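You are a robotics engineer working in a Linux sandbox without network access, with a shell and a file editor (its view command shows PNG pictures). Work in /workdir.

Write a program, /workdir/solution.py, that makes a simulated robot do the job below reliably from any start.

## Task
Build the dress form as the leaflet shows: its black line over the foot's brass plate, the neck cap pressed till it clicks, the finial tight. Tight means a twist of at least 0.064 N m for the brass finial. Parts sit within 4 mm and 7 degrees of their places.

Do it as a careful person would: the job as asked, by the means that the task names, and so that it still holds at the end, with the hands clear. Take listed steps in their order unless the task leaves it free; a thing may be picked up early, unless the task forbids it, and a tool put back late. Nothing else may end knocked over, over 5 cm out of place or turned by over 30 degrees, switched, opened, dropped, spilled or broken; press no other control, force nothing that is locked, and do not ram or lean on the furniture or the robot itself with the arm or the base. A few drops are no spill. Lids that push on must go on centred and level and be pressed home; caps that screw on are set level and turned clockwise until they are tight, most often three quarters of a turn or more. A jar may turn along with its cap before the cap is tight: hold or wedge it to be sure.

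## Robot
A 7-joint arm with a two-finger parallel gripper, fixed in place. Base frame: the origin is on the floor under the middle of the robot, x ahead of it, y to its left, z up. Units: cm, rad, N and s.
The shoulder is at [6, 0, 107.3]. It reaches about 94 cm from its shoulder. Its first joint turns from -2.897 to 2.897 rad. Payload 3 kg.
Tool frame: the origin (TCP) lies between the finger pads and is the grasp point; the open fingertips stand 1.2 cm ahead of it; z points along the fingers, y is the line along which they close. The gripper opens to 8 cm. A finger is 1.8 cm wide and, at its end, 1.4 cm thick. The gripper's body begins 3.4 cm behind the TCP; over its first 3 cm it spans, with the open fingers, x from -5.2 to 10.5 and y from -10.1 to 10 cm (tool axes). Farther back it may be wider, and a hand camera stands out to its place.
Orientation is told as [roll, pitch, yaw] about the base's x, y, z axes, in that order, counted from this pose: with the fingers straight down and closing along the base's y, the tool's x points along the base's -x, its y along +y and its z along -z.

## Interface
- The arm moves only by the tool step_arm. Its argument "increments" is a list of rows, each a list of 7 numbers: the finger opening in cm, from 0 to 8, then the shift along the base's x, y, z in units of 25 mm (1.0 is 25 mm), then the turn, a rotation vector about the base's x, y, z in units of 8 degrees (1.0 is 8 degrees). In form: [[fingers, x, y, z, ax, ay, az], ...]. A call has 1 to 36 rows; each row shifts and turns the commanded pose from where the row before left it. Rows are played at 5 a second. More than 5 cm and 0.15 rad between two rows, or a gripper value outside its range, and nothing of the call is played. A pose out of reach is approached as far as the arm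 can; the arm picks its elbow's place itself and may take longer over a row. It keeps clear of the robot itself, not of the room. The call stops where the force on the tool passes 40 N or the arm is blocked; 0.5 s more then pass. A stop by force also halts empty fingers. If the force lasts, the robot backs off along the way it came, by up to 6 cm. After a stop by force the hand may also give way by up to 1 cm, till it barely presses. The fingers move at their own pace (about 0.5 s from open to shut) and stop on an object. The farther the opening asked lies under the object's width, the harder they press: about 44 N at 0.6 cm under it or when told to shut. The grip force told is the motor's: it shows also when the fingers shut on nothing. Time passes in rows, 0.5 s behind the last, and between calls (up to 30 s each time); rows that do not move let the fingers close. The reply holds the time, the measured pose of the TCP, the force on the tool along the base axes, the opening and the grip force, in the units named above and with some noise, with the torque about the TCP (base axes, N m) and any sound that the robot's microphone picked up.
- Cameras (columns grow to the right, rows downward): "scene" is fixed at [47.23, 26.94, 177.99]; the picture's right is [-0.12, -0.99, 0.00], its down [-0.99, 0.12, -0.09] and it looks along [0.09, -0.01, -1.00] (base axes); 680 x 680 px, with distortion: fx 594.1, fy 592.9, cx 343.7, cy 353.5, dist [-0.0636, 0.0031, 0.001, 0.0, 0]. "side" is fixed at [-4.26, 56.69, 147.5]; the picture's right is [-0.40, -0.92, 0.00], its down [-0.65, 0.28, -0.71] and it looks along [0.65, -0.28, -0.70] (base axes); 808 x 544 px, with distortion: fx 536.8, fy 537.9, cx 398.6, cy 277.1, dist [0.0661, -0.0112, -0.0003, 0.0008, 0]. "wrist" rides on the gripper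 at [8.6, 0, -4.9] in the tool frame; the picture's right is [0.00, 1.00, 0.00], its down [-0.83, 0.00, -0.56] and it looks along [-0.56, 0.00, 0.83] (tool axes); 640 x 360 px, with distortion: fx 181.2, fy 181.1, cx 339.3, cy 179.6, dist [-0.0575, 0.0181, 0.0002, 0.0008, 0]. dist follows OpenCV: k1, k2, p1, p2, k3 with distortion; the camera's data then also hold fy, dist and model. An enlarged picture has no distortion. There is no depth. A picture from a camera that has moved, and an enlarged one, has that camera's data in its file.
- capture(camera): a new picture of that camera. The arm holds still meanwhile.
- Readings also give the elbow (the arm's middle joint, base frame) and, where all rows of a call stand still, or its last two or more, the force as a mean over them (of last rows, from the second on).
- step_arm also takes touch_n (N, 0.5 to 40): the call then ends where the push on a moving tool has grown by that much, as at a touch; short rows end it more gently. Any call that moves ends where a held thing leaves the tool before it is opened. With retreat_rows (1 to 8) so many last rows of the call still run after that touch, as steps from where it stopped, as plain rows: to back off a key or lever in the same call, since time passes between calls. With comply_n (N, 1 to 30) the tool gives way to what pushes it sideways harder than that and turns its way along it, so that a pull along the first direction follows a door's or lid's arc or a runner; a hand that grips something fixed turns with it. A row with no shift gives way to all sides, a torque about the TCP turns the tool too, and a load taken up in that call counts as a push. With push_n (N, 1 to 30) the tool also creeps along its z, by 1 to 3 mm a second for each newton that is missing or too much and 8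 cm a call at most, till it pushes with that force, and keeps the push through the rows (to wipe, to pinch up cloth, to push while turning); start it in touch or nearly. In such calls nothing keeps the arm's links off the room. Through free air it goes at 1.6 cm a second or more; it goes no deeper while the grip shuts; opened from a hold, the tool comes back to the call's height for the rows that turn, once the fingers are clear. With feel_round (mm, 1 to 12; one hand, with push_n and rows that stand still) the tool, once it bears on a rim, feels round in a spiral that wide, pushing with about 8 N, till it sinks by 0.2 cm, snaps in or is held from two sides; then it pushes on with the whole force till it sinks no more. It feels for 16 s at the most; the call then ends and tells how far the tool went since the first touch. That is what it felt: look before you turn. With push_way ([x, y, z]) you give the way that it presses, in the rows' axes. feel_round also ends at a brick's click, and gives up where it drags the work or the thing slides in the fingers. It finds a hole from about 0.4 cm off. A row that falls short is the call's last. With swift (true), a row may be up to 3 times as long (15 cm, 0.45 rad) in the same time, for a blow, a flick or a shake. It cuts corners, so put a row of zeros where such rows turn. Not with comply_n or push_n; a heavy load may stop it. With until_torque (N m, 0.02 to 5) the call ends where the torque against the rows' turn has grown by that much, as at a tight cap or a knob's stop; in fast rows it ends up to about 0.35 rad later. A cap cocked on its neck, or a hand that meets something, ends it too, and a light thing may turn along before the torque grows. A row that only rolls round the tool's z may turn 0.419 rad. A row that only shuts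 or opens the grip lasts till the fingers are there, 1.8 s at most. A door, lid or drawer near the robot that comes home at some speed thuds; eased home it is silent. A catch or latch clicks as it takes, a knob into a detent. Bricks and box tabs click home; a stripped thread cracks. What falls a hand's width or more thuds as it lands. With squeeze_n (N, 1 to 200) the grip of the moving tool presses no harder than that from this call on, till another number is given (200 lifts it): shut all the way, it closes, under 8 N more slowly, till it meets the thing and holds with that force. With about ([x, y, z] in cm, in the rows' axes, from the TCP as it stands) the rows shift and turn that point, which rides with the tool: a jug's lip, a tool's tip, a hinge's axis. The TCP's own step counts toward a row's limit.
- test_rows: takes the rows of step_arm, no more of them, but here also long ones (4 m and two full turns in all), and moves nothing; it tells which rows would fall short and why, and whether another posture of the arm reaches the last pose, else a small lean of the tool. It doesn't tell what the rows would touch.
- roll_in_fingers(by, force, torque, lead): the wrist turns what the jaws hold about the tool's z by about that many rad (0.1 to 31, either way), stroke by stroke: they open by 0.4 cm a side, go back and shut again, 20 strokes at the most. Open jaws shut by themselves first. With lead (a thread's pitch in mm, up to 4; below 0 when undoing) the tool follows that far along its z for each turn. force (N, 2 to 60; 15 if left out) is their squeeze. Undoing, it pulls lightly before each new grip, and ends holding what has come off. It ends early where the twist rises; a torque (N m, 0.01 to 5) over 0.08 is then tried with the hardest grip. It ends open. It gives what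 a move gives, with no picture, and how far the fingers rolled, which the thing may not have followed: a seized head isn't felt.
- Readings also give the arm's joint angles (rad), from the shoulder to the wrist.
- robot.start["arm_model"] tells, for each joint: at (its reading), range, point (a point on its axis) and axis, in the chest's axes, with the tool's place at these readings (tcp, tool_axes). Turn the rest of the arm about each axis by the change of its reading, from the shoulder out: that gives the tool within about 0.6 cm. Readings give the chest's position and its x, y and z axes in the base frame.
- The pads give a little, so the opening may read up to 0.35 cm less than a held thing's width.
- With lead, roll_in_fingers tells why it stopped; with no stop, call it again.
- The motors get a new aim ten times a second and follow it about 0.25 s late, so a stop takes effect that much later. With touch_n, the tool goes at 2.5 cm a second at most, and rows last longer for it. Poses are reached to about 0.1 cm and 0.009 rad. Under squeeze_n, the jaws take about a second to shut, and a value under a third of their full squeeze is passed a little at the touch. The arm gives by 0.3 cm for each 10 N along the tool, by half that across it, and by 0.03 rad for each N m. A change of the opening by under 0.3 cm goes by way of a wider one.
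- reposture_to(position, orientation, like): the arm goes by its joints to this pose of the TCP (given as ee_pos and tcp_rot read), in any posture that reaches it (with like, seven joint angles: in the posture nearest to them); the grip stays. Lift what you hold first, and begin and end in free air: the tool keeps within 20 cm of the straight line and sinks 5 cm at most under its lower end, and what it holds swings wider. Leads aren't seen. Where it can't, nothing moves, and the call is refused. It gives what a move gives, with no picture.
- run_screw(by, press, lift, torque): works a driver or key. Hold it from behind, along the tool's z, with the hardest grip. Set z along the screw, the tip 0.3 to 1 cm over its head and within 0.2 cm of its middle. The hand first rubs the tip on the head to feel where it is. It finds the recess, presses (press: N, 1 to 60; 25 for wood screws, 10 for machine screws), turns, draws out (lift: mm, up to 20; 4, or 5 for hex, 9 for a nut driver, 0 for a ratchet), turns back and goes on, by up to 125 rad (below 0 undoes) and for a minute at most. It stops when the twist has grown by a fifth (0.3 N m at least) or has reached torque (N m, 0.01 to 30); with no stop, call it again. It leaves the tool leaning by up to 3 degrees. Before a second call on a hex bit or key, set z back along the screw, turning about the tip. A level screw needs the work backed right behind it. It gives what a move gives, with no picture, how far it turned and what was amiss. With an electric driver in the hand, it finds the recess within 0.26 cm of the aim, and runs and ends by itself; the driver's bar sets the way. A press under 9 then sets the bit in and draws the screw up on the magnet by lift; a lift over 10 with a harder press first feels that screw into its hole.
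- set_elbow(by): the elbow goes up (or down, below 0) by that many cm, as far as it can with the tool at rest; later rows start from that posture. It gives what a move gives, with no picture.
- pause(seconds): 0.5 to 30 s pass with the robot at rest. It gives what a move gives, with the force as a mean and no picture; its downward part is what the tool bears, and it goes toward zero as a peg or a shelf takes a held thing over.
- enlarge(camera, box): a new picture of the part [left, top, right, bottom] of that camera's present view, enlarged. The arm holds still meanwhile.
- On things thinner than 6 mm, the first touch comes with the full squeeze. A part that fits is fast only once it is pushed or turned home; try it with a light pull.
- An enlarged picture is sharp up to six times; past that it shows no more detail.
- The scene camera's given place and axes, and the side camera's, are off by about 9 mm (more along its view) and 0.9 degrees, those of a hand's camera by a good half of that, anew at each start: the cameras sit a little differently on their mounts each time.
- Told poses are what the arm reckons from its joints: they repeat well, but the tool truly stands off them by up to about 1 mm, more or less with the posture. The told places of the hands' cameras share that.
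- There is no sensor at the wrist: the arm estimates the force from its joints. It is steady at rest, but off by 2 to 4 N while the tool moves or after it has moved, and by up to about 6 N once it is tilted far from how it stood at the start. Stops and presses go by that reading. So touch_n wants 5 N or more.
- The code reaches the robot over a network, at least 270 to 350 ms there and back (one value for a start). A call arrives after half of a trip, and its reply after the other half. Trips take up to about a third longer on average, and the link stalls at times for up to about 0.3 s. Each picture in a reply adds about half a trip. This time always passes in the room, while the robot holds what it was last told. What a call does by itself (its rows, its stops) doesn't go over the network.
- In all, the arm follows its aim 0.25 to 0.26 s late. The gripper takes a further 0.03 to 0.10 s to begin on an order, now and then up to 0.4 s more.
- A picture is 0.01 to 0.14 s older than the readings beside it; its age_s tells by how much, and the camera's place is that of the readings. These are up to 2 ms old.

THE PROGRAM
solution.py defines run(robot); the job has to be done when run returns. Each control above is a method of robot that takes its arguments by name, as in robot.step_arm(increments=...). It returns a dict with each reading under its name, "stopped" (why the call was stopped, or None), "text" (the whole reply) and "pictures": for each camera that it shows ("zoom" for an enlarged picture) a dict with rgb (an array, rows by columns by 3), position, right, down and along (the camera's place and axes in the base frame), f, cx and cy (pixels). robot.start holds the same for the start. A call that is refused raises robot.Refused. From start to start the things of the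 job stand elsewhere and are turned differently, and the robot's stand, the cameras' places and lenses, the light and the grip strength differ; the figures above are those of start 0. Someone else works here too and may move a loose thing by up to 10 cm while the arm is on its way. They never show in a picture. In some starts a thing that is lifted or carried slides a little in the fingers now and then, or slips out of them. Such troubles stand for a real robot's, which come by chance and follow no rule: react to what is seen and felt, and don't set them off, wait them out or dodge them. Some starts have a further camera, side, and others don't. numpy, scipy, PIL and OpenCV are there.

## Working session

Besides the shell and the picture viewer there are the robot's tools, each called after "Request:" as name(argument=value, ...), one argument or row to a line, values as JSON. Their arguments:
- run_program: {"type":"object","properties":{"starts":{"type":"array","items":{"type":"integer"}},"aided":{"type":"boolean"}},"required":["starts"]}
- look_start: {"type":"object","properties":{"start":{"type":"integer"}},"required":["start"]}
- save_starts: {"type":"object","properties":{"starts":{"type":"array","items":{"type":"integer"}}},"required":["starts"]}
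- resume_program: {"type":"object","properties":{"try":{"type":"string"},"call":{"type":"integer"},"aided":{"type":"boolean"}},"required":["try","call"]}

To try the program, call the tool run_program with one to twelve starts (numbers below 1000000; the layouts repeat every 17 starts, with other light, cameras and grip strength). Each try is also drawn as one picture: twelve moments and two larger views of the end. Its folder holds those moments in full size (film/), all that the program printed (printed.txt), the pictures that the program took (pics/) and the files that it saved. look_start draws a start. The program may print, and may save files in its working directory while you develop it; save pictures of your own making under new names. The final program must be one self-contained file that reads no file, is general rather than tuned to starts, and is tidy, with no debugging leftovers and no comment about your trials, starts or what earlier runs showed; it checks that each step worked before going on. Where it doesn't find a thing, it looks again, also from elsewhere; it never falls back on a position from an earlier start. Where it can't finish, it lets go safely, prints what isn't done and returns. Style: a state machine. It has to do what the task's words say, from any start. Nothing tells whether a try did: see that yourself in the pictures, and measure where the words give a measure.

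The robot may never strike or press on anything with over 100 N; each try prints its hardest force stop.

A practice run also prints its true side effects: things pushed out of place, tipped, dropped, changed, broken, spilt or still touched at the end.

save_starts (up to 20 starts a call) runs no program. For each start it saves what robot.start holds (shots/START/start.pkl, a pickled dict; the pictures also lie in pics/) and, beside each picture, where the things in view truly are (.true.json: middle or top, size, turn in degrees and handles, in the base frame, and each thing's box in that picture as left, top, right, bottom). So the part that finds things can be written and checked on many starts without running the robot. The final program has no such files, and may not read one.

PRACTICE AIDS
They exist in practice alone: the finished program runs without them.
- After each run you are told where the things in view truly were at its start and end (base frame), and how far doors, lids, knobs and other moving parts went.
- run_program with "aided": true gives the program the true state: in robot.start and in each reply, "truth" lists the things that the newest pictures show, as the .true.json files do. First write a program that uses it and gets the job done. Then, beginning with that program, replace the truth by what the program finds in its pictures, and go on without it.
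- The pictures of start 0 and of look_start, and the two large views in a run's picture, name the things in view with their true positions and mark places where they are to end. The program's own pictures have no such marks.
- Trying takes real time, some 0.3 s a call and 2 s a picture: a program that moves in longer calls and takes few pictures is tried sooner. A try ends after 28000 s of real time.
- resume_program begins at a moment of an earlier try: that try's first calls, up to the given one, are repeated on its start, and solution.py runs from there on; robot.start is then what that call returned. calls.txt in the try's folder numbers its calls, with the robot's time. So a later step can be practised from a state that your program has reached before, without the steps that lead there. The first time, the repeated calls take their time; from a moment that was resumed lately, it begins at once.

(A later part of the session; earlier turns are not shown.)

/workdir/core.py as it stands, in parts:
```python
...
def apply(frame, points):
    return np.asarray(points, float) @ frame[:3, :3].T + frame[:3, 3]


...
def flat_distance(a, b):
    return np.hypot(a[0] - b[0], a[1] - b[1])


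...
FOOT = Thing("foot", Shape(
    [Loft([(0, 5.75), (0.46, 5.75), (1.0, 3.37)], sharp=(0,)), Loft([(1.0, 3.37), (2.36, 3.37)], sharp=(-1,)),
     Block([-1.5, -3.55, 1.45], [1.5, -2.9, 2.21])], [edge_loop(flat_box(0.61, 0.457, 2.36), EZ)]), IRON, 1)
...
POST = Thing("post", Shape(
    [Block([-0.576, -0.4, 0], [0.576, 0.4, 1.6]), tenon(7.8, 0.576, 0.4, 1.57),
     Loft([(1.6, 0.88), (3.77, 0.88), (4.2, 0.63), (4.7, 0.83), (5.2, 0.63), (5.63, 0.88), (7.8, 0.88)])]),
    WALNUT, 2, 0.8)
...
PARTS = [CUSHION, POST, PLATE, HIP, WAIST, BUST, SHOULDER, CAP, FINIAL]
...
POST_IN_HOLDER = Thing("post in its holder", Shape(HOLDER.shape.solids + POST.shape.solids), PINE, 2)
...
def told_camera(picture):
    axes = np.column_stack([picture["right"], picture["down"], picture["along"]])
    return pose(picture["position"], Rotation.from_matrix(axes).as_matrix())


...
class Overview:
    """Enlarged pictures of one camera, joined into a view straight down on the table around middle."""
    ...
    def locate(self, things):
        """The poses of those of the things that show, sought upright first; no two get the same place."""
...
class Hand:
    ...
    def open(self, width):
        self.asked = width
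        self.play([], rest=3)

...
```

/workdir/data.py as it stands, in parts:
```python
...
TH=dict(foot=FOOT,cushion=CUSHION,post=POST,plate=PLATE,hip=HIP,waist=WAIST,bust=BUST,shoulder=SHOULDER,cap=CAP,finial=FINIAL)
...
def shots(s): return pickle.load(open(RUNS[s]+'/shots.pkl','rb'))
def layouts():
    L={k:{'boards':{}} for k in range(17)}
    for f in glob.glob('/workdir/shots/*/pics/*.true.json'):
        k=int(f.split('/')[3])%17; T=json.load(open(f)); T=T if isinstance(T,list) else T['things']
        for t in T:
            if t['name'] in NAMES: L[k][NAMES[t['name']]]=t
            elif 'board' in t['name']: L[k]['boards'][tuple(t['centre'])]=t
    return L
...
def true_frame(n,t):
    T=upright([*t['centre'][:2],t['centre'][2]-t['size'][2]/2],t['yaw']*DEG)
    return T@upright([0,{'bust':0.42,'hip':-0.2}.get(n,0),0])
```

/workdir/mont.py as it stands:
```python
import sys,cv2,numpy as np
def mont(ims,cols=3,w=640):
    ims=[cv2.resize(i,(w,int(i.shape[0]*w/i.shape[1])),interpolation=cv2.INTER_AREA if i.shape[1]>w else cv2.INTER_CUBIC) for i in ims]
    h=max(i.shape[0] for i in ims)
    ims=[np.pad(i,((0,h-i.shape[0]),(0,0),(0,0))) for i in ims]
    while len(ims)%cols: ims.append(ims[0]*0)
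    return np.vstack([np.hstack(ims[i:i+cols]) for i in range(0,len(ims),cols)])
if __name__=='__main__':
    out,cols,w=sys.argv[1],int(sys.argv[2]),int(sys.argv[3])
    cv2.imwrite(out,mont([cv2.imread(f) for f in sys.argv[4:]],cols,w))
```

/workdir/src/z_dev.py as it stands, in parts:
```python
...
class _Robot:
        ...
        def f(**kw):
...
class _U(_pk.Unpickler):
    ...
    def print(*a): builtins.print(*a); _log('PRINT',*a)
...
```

```bash
cd /workdir && sed -n '50,175p' runs/015_start7/log.txt | grep -v -e CHOOSE -e PLAN -e squeeze -e 'fit grasp' | cut -c1-190 | sed 's/stopped in row.*/STOP/'
```

```text
== #83 t=174 real 195 CARRY post  j3 -0.11 dq 0.11 
   in_hand 0.72 shift [ 0.05 -0.04  0.04] turn [ 0.51  0.26 -0.22] err [0.03 0.04 0.02] yaw 0.1 tilt 0.7/1
== #86 t=179 real 203 SEAT post  j3 -0.14 dq 0.14 
   in_hand 0.73 shift [ 0.04  0.01 -0.06] turn [-0.05 -0.59  0.09] err [0.03 0.1  0.1 ] yaw -0.0 tilt 0.4/0
   fit seat foot [0.81] moved [ 0. -0. -0.] -0.3 err [0.03 0.03 0.07] yaw -0.5 tilt 0.1/0
     #94 step_arm {'touch_n': 6} [63.19, 30.26, 84.08] F [0.4, -1.1, 0.3] open 0.84 STOP
   creep from [0.06 0.08 4.32] to [-0.05 -0.03  0.59] turn [ 0.01 -0.12  0.14]
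== #96 t=194 real 223 CHECK post  j3 -0.12 dq 0.12 
   recognise post 0.68 [0.68] moved [-0.08  0.06 -0.02] err [-0.09  0.16  0.14] yaw -4.8 tilt 0.1/0 cpu 0.2
   recognise post 0.69 [0.73 0.65] moved [ 0.06 -0.12 -0.08] err [0.03 0.07 0.06] yaw -3.3 tilt 0.5/0 cpu 0.4
== #102 t=204 real 234 INSPECT oval plate  j3 0.03 dq 0.02 
   recognise oval plate 0.89 [0.89] moved [0.06 0.06 0.68] err [-0.02  0.12  0.07] yaw 0.2 tilt 0.2/0 cpu 0.1
   recognise oval plate 0.85 [0.83 0.87] moved [-0.01 -0.01  0.02] err [-0.03  0.12  0.09] yaw 0.6 tilt 0.3/0 cpu 0.3
== #108 t=216 real 248 GRASP oval plate  j3 -0.02 dq 0.04 grip pitch 0 cost 0.0
     #113 step_arm {'touch_n': 6} [23.78, 49.67, 77.1] F [0.9, -1.0, -0.1] open 3.72 
   creep from [0.03 0.04 2.97] to [ 0.02 -0.01 -0.02] turn [ 0.04  0.14 -0.  ]
== #116 t=232 real 263 CARRY oval plate  j3 0.03 dq 0.04 
   in_hand 0.82 shift [-0.01 -0.   -0.04] turn [-0.05 -0.26 -0.01] err [-0.04  0.06 -0.02] yaw 0.5 tilt 0.2/0
== #122 t=246 real 288 SEAT oval plate  j3 -0.05 dq 0.05 
   in_hand 0.85 shift [0.01 0.   0.01] turn [-0.09  0.74 -0.2 ] err [ 0.07  0.06 -0.  ] yaw 0.2 tilt 0.7/0
   fit seat post [0.77] moved [0.02 0.   0.  ] 0.2 err [0.04 0.07 0.06] yaw -3.1 tilt 0.4/0
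     #130 step_arm {'touch_n': 6} [63.16, 30.32, 84.93] F [0.4, -1.0, 0.7] open 1.57 STOP
   creep from [0.01 0.01 2.42] to [0.02 0.02 0.48] turn [ 0.15  0.27 -0.18]
== #132 t=260 real 311 CHECK oval plate  j3 -0.04 dq 0.04 
   recognise oval plate 0.83 [0.83] moved [ 0.02 -0.02 -0.06] err [ 0.09 -0.01  0.05] yaw 0.6 tilt 0.4/0 cpu 0.2
   recognise oval plate 0.83 [0.85 0.82] moved [-0.04  0.03  0.06] err [0.06 0.02 0.1 ] yaw 0.5 tilt 0.1/0 cpu 0.4
== #136 t=266 real 317 INSPECT hip section  j3 0.18 dq 0.17 
   recognise hip section 0.82 [0.82] moved [-0.03  0.15  0.61] err [ 0.07 -0.    0.02] yaw -0.2 tilt 0.1/0 cpu 0.2
   rightway 1.16 err [ 0.07 -0.    0.02] yaw -0.2 tilt 0.1/0
   recognise hip section 0.77 [0.75 0.79] moved [-0.03 -0.02  0.05] err [ 0.06 -0.03  0.07] yaw -0.1 tilt 0.2/0 cpu 0.3
   rightway 1.49 err [ 0.06 -0.03  0.07] yaw -0.1 tilt 0.2/0
== #141 t=276 real 326 GRASP hip section  j3 -0.01 dq 0.00 grip pitch -0 cost 0.0
     #148 step_arm {'touch_n': 6} [82.66, 17.75, 81.0] F [0.3, -0.5, 0.2] open 3.75 
   creep from [0.05 0.02 3.  ] to [-0.04  0.03 -0.01] turn [ 0.18 -0.07 -0.02]
== #151 t=298 real 342 CARRY hip section  j3 0.00 dq 0.00 
   in_hand 0.75 shift [-0.12 -0.01 -0.02] turn [ 0.07 -0.31 -0.33] err [-0.04 -0.04  0.09] yaw 0.4 tilt 0.1/0
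== #156 t=310 real 355 SEAT hip section  j3 0.00 dq 0.00 
   in_hand 0.76 shift [ 0.01  0.   -0.01] turn [0.01 0.22 0.22] err [0.05 0.04 0.01] yaw -0.4 tilt 0.4/0
   fit seat oval plate [0.87] moved [ 0.01 -0.02  0.  ] -0.1 err [0.07 0.   0.11] yaw 0.4 tilt 0.1/0
     #164 step_arm {'touch_n': 6} [63.14, 30.35, 89.72] F [-0.2, -1.6, -0.7] open 1.54 STOP
   creep from [-0.05 -0.02  2.75] to [0.06 0.   0.52] turn [-0.21  0.43  0.23]
== #166 t=324 real 370 CHECK hip section  j3 0.01 dq 0.01 
   recognise hip section 0.82 [0.82] moved [ 0.03 -0.01 -0.09] err [ 0.05  0.14 -0.  ] yaw 0.3 tilt 0.1/0 cpu 0.2
   rightway 1.74 err [ 0.05  0.14 -0.  ] yaw 0.3 tilt 0.1/0
   recognise hip section 0.80 [0.79 0.81] moved [-0.    0.    0.02] err [0.03 0.14 0.02] yaw 0.2 tilt 0.2/0 cpu 0.3
   rightway 2.73 err [0.03 0.14 0.02] yaw 0.2 tilt 0.2/0
== #171 t=333 real 379 INSPECT waist section  j3 0.01 dq 0.01 
   recognise waist section 0.79 [0.79] moved [0.05 0.02 0.48] err [0.03 0.12 0.01] yaw 0.6 tilt 0.1/0 cpu 0.2
   rightway 1.68 err [0.03 0.12 0.01] yaw 0.6 tilt 0.1/0
   recognise waist section 0.79 [0.78 0.79] moved [-0.   -0.01  0.01] err [0.03 0.1  0.02] yaw 0.5 tilt 0.1/0 cpu 0.3
   rightway 2.83 err [0.03 0.1  0.02] yaw 0.5 tilt 0.1/0
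== #176 t=343 real 389 GRASP waist section  j3 -0.01 dq 0.00 grip pitch -0 cost 0.0
     #180 step_arm {'touch_n': 6} [55.88, 43.86, 80.84] F [-0.6, -2.7, 0.4] open 3.78 
   creep from [-0.04 -0.02  2.95] to [0.03 0.05 0.06] turn [-0.18  0.22  0.13]
== #183 t=357 real 399 CARRY waist section  j3 -0.01 dq 0.01 
   in_hand 0.74 shift [ 0.1  -0.01 -0.1 ] turn [ 0.02  0.18 -0.18] err [0.08 0.11 0.01] yaw 0.2 tilt 0.4/0
== #185 t=361 real 404 SEAT waist section  j3 -0.03 dq 0.03 
   in_hand 0.75 shift [-0.01 -0.   -0.  ] turn [-0.07  0.4  -0.43] err [0.09 0.06 0.07] yaw 0.7 tilt 0.5/0
   fit seat hip section [0.78] moved [ 0.02 -0.06 -0.  ] -0.1 err [0.05 0.08 0.02] yaw 0.1 tilt 0.2/0
     #193 step_arm {'touch_n': 6} [63.28, 30.21, 94.25] F [0.9, -0.8, 0.0] open 1.54 STOP
   creep from [-0.07 -0.01  2.79] to [0.02 0.   0.58] turn [ 0.18 -0.01 -0.24]
== #195 t=375 real 424 CHECK waist section  j3 -0.01 dq 0.01 
   recognise waist section 0.75 [0.75] moved [ 0.06  0.07 -0.07] err [0.07 0.08 0.01] yaw 0.5 tilt 0.2/0 cpu 0.2
   rightway 1.83 err [0.07 0.08 0.01] yaw 0.5 tilt 0.2/0
   recognise waist section 0.70 [0.66 0.74] moved [-0.04 -0.02  0.03] err [0.03 0.06 0.03] yaw 0.3 tilt 0.1/0 cpu 0.4
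   rightway 1.68 err [0.03 0.06 0.03] yaw 0.3 tilt 0.1/0
== #199 t=383 real 432 INSPECT bust section  j3 -0.04 dq 0.03 
   recognise bust section 0.76 [0.76] moved [-0.05  0.02  0.59] err [0.11 0.1  0.06] yaw -0.4 tilt 0.7/0 cpu 0.2
   rightway 1.85 err [0.11 0.1  0.06] yaw -0.4 tilt 0.7/0
   recognise bust section 0.75 [0.76 0.75] moved [ 0.03  0.01 -0.  ] err [0.12 0.1  0.06] yaw -0.2 tilt 0.3/0 cpu 0.3
   rightway 2.84 err [0.12 0.1  0.06] yaw -0.2 tilt 0.3/0
== #204 t=394 real 442 GRASP bust section  j3 0.01 dq 0.00 grip pitch 0 cost 0.0
     #208 step_arm {'touch_n': 6} [79.44, 1.53, 80.42] F [-0.2, -1.1, -0.7] open 3.72 
   creep from [-0.02  0.03  2.95] to [-0.01 -0.04 -0.  ] turn [ 0.27 -0.06  0.06]
== #211 t=408 real 456 CARRY bust section  j3 0.05 dq 0.05 
   in_hand 0.72 shift [-0.01 -0.02  0.01] turn [ 0.32 -0.22 -0.45] err [0.05 0.02 0.09] yaw 0.5 tilt 0.2/0
== #215 t=416 real 466 SEAT bust section  j3 0.01 dq 0.01 
   in_hand 0.70 shift [-0.   -0.01  0.01] turn [ 0.19 -0.1   0.1 ] err [ 0.01  0.04 -0.01] yaw 0.9 tilt 0.4/0
   fit seat waist section [0.76] moved [-0.01 -0.02  0.  ] 0.0 err [0.03 0.04 0.03] yaw 0.4 tilt 0.2/0
     #223 step_arm {'touch_n': 6} [63.25, 30.19, 98.56] F [0.9, -2.2, 0.7] open 1.54 STOP
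   creep from [0.03 0.04 2.81] to [ 0.01 -0.08  0.54] turn [ 0.35  0.07 -0.25]
== #225 t=430 real 486 CHECK bust section  j3 0.03 dq 0.03 
   recognise bust section 0.75 [0.75] moved [ 0.04  0.07 -0.09] err [ 0.02  0.08 -0.01] yaw -1.0 tilt 0.5/0 cpu 0.3
   rightway 1.65 err [ 0.02  0.08 -0.01] yaw -1.0 tilt 0.5/0
   recognise bust section 0.77 [0.78 0.75] moved [-0.04 -0.02  0.04] err [-0.02  0.07  0.03] yaw -0.8 tilt 0.7/0 cpu 0.4
   rightway 2.69 err [-0.02  0.07  0.03] yaw -0.8 tilt 0.7/0
== #229 t=438 real 494 INSPECT shoulder section  j3 0.23 dq 0.22 
   recognise shoulder section 0.86 [0.86] moved [0.01 0.05 0.71] err [0.01 0.1  0.04] yaw 0.4 tilt 0.1/0 cpu 0.2
   rightway 2.01 err [0.01 0.1  0.04] yaw 0.4 tilt 0.1/0
   recognise shoulder section 0.84 [0.81 0.87] moved [ 0.01 -0.02  0.03] err [0.02 0.08 0.08] yaw 0.5 tilt 0.2/0 cpu 0.3
   rightway 2.01 err [0.02 0.08 0.08] yaw 0.5 tilt 0.2/0
== #235 t=450 real 505 GRASP shoulder section  j3 -0.03 dq 0.02 grip pitch 0 cost 0.0
     #239 step_arm {'touch_n': 6} [34.51, 41.25, 80.2] F [0.6, -1.5, 0.5] open 4.79 
   creep from [ 0.02 -0.    2.91] to [ 0.03 -0.    0.04] turn [0.19 0.12 0.11]
== #242 t=464 real 517 CARRY shoulder section  j3 0.06 dq 0.06 
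   in_hand 0.81 shift [-0.06  0.01 -0.01] turn [-0.07  0.19 -0.05] err [0.06 0.08 0.01] yaw -0.0 tilt 0.1/0
== #245 t=471 real 525 SEAT shoulder section  j3 -0.14 dq 0.14 
   in_hand 0.76 shift [-0.02 -0.01  0.02] turn [0.18 0.25 0.41] err [ 0.07 -0.04  0.08] yaw -1.0 tilt 0.5/0
   fit seat bust section [0.73] moved [ 0.06 -0.04  0.  ] 0.6 err [0.03 0.03 0.03] yaw -0.1 tilt 0.7/0
     #253 step_arm {'touch_n': 6} [63.26, 30.29, 102.42] F [1.0, -1.2, 0.6] open 2.52 STOP
   creep from [0.   0.02 2.8 ] to [ 0.06 -0.03  0.48] turn [-0.08  0.38 -0.05]
== #255 t=485 real 544 CHECK shoulder section  j3 -0.11 dq 0.11 
   recognise shoulder section 0.81 [0.81] moved [-0.04 -0.09 -0.02] err [-0.01 -0.02  0.02] yaw 0.3 tilt 0.4/0 cpu 0.3
   rightway 1.47 err [-0.01 -0.02  0.02] yaw 0.3 tilt 0.4/0
   recognise shoulder section 0.74 [0.69 0.79] moved [-0.01  0.    0.03] err [-0.02 -0.    0.05] yaw 0.2 tilt 0.2/0 cpu 0.4
   rightway 2.48 err [-0.02 -0.    0.05] yaw 0.2 tilt 0.2/0
```

```bash
cd /workdir && sed -n '176,235p' runs/015_start7/log.txt | grep -v -e CHOOSE -e PLAN -e 'fit grasp' | cut -c1-290 | sed 's/stopped in row.*/STOP/'; python - <<'EOF'
import pickle
qs=pickle.load(open('/workdir/runs/015_start7/dev.pkl','rb'))[2]
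for q in qs:
    if 283<q[0]<302: print(q[:3],q[5].split('contact_force')[1][:25].strip())
EOF
```

```text
== #259 t=493 real 552 INSPECT neck cap  j3 -0.11 dq 0.11 
   recognise neck cap 0.88 [0.88] moved [ 0.12 -0.12 -0.32] err [0.1  0.05 0.07] yaw 0.0 tilt 0.3/0 cpu 0.1
   recognise neck cap 0.88 [0.89 0.86] moved [-0.05 -0.01  0.03] err [0.05 0.04 0.1 ] yaw 0.0 tilt 0.3/0 cpu 0.2
== #264 t=504 real 565 GRASP neck cap  j3 0.01 dq 0.00 grip pitch -0 cost 0.0
     #270 step_arm {'touch_n': 6} [55.98, 15.31, 75.45] F [1.5, -0.8, 0.6] open 5.01 
   creep from [ 0.01 -0.    3.  ] to [-0.02 -0.01  0.06] turn [ 0.12 -0.03 -0.27]
     #272 step_arm {'squeeze_n': 40} [56.01, 15.32, 75.34] F [0.0, -1.3, 0.3] open 2.83 
== #273 t=524 real 582 CARRY neck cap  j3 0.13 dq 0.17 
   in_hand 0.86 shift [-0.06 -0.   -0.09] turn [ 0.25  0.33 -0.01] err [-0.01  0.04  0.05] yaw 0.0 tilt 0.1/0
== #278 t=536 real 602 SEAT neck cap  j3 -0.14 dq 0.14 
   in_hand 0.89 shift [-0.01  0.    0.01] turn [ 0.13  0.32 -0.01] err [0.02 0.07 0.09] yaw 0.0 tilt 0.5/0
   fit seat shoulder section [0.79] moved [ 0.06  0.04 -0.  ] -0.1 err [0.04 0.03 0.05] yaw 0.1 tilt 0.1/0
     #286 step_arm {'touch_n': 6} [63.3, 30.33, 104.31] F [0.1, -2.1, 0.5] open 2.83 STOP
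   creep from [-0.02  0.05  1.42] to [0.06 0.02 0.43] turn [-0.18 -0.12  0.07]
== #288 t=550 real 622 CHECK neck cap  j3 -0.13 dq 0.13 
   recognise neck cap 0.92 [0.92] moved [-0.03 -0.02  0.12] err [-0.    0.03  0.1 ] yaw 0.0 tilt 1.0/0 cpu 0.2
   recognise neck cap 0.90 [0.91 0.89] moved [ 0.01 -0.01 -0.01] err [-0.01  0.01  0.09] yaw 0.0 tilt 0.3/0 cpu 0.2
== #292 t=556 real 629 PRESS neck cap  j3 -0.06 dq 0.06 
     #298 step_arm {'squeeze_n': 40} [63.21, 30.3, 104.5] F [1.5, -1.2, -0.3] open 2.8 
     #299 step_arm {'push_n': 24} [63.41, 30.39, 103.84] F [-0.4, -1.4, 23.8] open 2.8 heard: snap
PRINT neck cap, press: the arm fell short
== #301 t=574 real 656 RECOVER neck cap  j3 -0.09 dq 0.09 
== #303 t=577 real 659 INSPECT neck cap  j3 -0.08 dq 0.08 
   recognise neck cap 0.92 [0.92] moved [ 0.    0.02 -0.17] err [-0.01  0.04  0.12] yaw 0.0 tilt 0.8/0 cpu 0.1
   recognise neck cap 0.91 [0.92 0.89] moved [ 0.01 -0.01  0.  ] err [-0.01  0.02  0.12] yaw 0.0 tilt 0.6/0 cpu 0.2
== #307 t=583 real 668 GRASP neck cap  j3 0.06 dq 0.05 grip pitch 0 cost 0.0
     #311 step_arm {'touch_n': 6} [63.28, 30.36, 104.24] F [0.0, -1.5, -0.4] open 5.01 
   creep from [-0.02 -0.05  3.  ] to [ 0.    0.06 -0.06] turn [-0.04 -0.04  0.2 ]
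     #313 step_arm {'squeeze_n': 40} [63.32, 30.24, 104.36] F [0.4, -2.0, 0.1] open 2.74 
== #314 t=599 real 684 CARRY neck cap  j3 0.08 dq 0.08 
   in_hand 0.88 shift [-0.07 -0.    0.04] turn [ 0.46  0.08 -0.  ] err [-0.04  0.05  0.09] yaw 0.0 tilt 0.4/0
== #318 t=607 real 697 SEAT neck cap  j3 0.01 dq 0.01 
   in_hand 0.87 shift [-0.01  0.    0.01] turn [ 0.15  0.18 -0.01] err [0.04 0.09 0.09] yaw 0.0 tilt 0.3/0
   fit seat shoulder section [0.21] moved [-0.03  0.02 -0.  ] -0.1 err [-4.59 -1.65 -6.85] yaw 167.0 tilt 0.1/0
PRINT neck cap, seat: the form is not where it was measured
== #320 t=607 real 699 RECOVER neck cap  j3 0.01 dq 0.01 
== #321 t=610 real 701 CARRY neck cap  j3 0.01 dq 0.01 
   in_hand 0.88 shift [ 0. -0. -0.] turn [ 0.04 -0.03  0.  ] err [0.03 0.08 0.09] yaw 0.0 tilt 0.3/0
== #323 t=612 real 705 SEAT neck cap  j3 0.02 dq 0.02 
   in_hand 0.88 shift [-0. -0.  0.] turn [ 0.02  0.03 -0.  ] err [0.05 0.07 0.01] yaw 0.0 tilt 0.1/1
   fit seat shoulder section [0.2] moved [ 0.03  0.   -0.  ] 0.0 err [-4.53 -1.67 -6.95] yaw 167.1 tilt 0.1/1
PRINT neck cap, seat: the form is not where it was measured
== #325 t=612 real 708 RECOVER neck cap  j3 0.02 dq 0.02 
== #326 t=615 real 710 CARRY neck cap  j3 0.02 dq 0.02 
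   in_hand 0.89 shift [ 0.  0. -0.] turn [-0.02 -0.03 -0.  ] err [ 0.05  0.07 -0.01] yaw 0.0 tilt 0.1/1
== #328 t=617 real 713 SEAT neck cap  j3 0.02 dq 0.02 
   in_hand 0.87 shift [-0.01 -0.    0.01] turn [ 0.04  0.01 -0.  ] err [0.05 0.02 0.09] yaw 0.0 tilt 0.1/1
   fit seat shoulder section [0.2] moved [-0.04  0.01 -0.  ] 0.1 err [-4.6  -1.66 -6.95] yaw 167.2 tilt 0.1/1
PRINT neck cap, seat: the form is not where it was measured
== #330 t=617 real 716 RECOVER neck cap  j3 0.02 dq 0.02 
== #331 t=620 real 718 CARRY neck cap  j3 0.02 dq 0.02 
   in_hand 0.88 shift [ 0.01 -0.   -0.01] turn [-0.   -0.02  0.  ] err [0.01 0.1  0.06] yaw 0.0 tilt 0.1/1
== #333 t=622 real 722 SEAT neck cap  j3 0.02 dq 0.02 
   in_hand 0.86 shift [-0.01  0.    0.  ] turn [ 0.02  0.02 -0.  ] err [0.11 0.1  0.07] yaw 0.0 tilt 0.1/1
(284, [63.2, 30.25, 105.56], [0.01, -0.012, 0.393]) : [0.5, -1.6, -0.2]
wrist
(285, [63.22, 30.36, 105.3], [0.01, -0.012, 0.393]) : [0.4, -2.5, -0.3]
wrist
(286, [63.3, 30.33, 104.31], [0.003, -0.012, 0.393]) : [0.1, -2.1, 0.5]
wrist_
(287, [63.25, 30.31, 104.27], [0.003, -0.012, 0.393]) : [0.7, -1.6, -0.5]
mean
(288, [63.22, 30.28, 108.78], [0.003, -0.012, 0.393]) : [1.4, -1.0, -0.2]
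wrist
(289, [60.81, 28.81, 114.77], [-0.005, -0.258, 0.522]) : [-0.1, -1.1, -1.2]
wris
(291, [64.06, 27.6, 114.89], [0.0, -0.264, 1.829]) : [0.6, -1.3, -0.8]
wrist
(293, [63.35, 30.35, 108.99], [0.004, 0.0, 1.274]) : [0.5, -1.8, 0.5]
wrist_
(294, [63.26, 30.35, 105.82], [0.004, 0.0, 1.275]) : [1.5, -0.4, 0.1]
wrist_
(295, [63.32, 30.31, 104.99], [-0.005, -0.004, 1.267]) : [0.6, -1.4, -0.3]
wrist
(296, [63.34, 30.27, 104.8], [0.004, 0.0, 1.276]) : [0.0, -0.7, -0.3]
wrist
(297, [63.21, 30.3, 104.52], [-0.002, -0.002, 1.271]) : [1.1, -1.5, 0.0]
wrist_
(298, [63.21, 30.3, 104.5], [-0.002, -0.002, 1.271]) : [1.5, -1.2, -0.3]
mean
(299, [63.41, 30.39, 103.84], [-0.007, -0.014, 1.271]) : [-0.4, -1.4, 23.8]
mean
(300, [63.42, 30.39, 103.89], [-0.005, -0.014, 1.269]) : [0.9, -1.6, -0.7]
mean
(301, [63.24, 30.25, 106.79], [-0.004, 0.002, 1.269]) : [1.0, -1.1, -0.4]
wrist
```

```bash
cd /workdir && python - <<'EOF'
import pickle
qs=pickle.load(open('/workdir/runs/015_start7/dev.pkl','rb'))[2]
for q in qs:
    if q[0] in(286,299,300,301,302): print(q[0],'; '.join(l for l in q[5].split('\n') if not l.startswith(('joint','elbow','chest'))))
EOF
cat > t14.py <<'EOF'
from data import *
import time,sys
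np.set_printoptions(precision=1,suppress=True,linewidth=200)
L=layouts()
for s in (102,105,110,118):
    S=shots(s); pics=[x['pic'] for x in S[:4]]; cam=told_camera(pics[0])
    mid=true_frame('foot',L[s%17]['foot'])[:3,3]
    t=time.time(); o=Overview(pics,mid,36,cam); f=o.locate([FOOT]+[POST_IN_HOLDER if p is POST else p for p in PARTS])
    print(s,round(time.time()-t),o.table,[(n,(apply(f[th if th is not POST else POST_IN_HOLDER],th.shape.middle)-L[s%17][n]['centre']) if (th if th is not POST else POST_IN_HOLDER) in f else round(flat_distance(mid,L[s%17][n]['centre']))) for n,th in TH.items()])
    cv2.imwrite('v/wo%d.png'%s,o.view.rgb[:,:,::-1])
EOF
python t14.py; python mont.py v/m.png 2 600 v/wo102.png v/wo105.png
```

```text
286 clock: 546.2; ee_pos: [63.3, 30.33, 104.31]; tcp_rot: [0.003, -0.012, 0.393]; contact_force: [0.1, -2.1, 0.5]; wrist_torque: [0.15, 0.15, -0.06]; opening: 2.83; gripper_force: 33.7; stopped in row 6: the force on the tool changed by as much as was asked; the commanded pose now lies on the row's line, as far along as the tool got
299 clock: 569.3; ee_pos: [63.41, 30.39, 103.84]; tcp_rot: [-0.007, -0.014, 1.271]; contact_force: [-0.4, -1.4, 23.8]; mean force: [-0.27, -1.49, 18.2]; wrist_torque: [0.0, 0.36, 0.03]; opening: 2.8; gripper_force: 33.4; heard: snap
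300 clock: 571.9; ee_pos: [63.42, 30.39, 103.89]; tcp_rot: [-0.005, -0.014, 1.269]; contact_force: [0.9, -1.6, -0.7]; mean force: [0.87, -1.25, -0.36]; wrist_torque: [0.06, 0.11, 0.06]; opening: 5.01; gripper_force: 0.0
301 clock: 573.8; ee_pos: [63.24, 30.25, 106.79]; tcp_rot: [-0.004, 0.002, 1.269]; contact_force: [1.0, -1.1, -0.4]; wrist_torque: [-0.07, 0.31, -0.16]; opening: 5.01; gripper_force: 0.1
302 clock: 575.2; ee_pos: [63.24, 30.25, 106.77]; tcp_rot: [-0.004, 0.002, 1.269]; contact_force: [0.9, -1.3, -0.1]; mean force: [1.05, -1.3, -0.06]; wrist_torque: [0.04, 0.24, 0.0]; opening: 5.01; gripper_force: 0.1
102 44 [5.1 0.3 0.6] [('foot', array([ 1. , -0.7,  0.1])), ('cushion', 17), ('post', array([ 1.1, -0.1, -0.3])), ('plate', array([ 1. , -0.2, -0.2])), ('hip', array([10.2, 30.4, -0.4])), ('waist', array([ 0.8, -0.6,  0.4])), ('bust', 16), ('shoulder', 33), ('cap', array([ 0.6, -0.8,  0.3])), ('finial', array([ 3.6, -0.6, -0.5]))]
105 18 [5.2 0.2 0.4] [('foot', array([-0.1, -0.6, -0.4])), ('cushion', array([ 0. , -0.8, -0.3])), ('post', array([ 0.1, -0.4, -0.4])), ('plate', array([ 63.6, -18.6,  -0.2])), ('hip', array([-0.5, -0.9, -0.4])), ('waist', array([ 0.3, -0.4, -0.4])), ('bust', array([-0.6, -0.3, -0.3])), ('shoulder', 43), ('cap', array([-0.3, -0.5, -0.1])), ('finial', array([-0.7, -0.2,  0.2]))]
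110 29 [5.2 0.3 0.5] [('foot', array([ 0.3, -0.1, -0.1])), ('cushion', array([ 0.4, -0.1, -0.3])), ('post', array([ -3.5, -53.8,  -0.4])), ('plate', array([ 0.4,  0.1, -0.3])), ('hip', 46), ('waist', array([ 0.5,  0.1, -0.4])), ('bust', array([-0.5, -0.3,  0.4])), ('shoulder', array([ 0.4, -0.2, -0.2])), ('cap', array([-0. , -0.8,  0.1])), ('finial', 29)]
118 26 [5.3 0.2 0.5] [('foot', array([-0.8,  0.1, -0. ])), ('cushion', array([-0.9,  0.6, -0.2])), ('post', array([-0.8,  0.4, -0.1])), ('plate', array([-0.8,  0.3, -0.1])), ('hip', array([-1.1,  0.2,  0.1])), ('waist', array([-0.9,  0.6, -0.2])), ('bust', array([-0.6,  0.2,  0.4])), ('shoulder', array([-0.8,  0.8, -0.2])), ('cap', array([-0.8,  0. , -0.6])), ('finial', array([-1. ,  0.1,  0.2]))]
```

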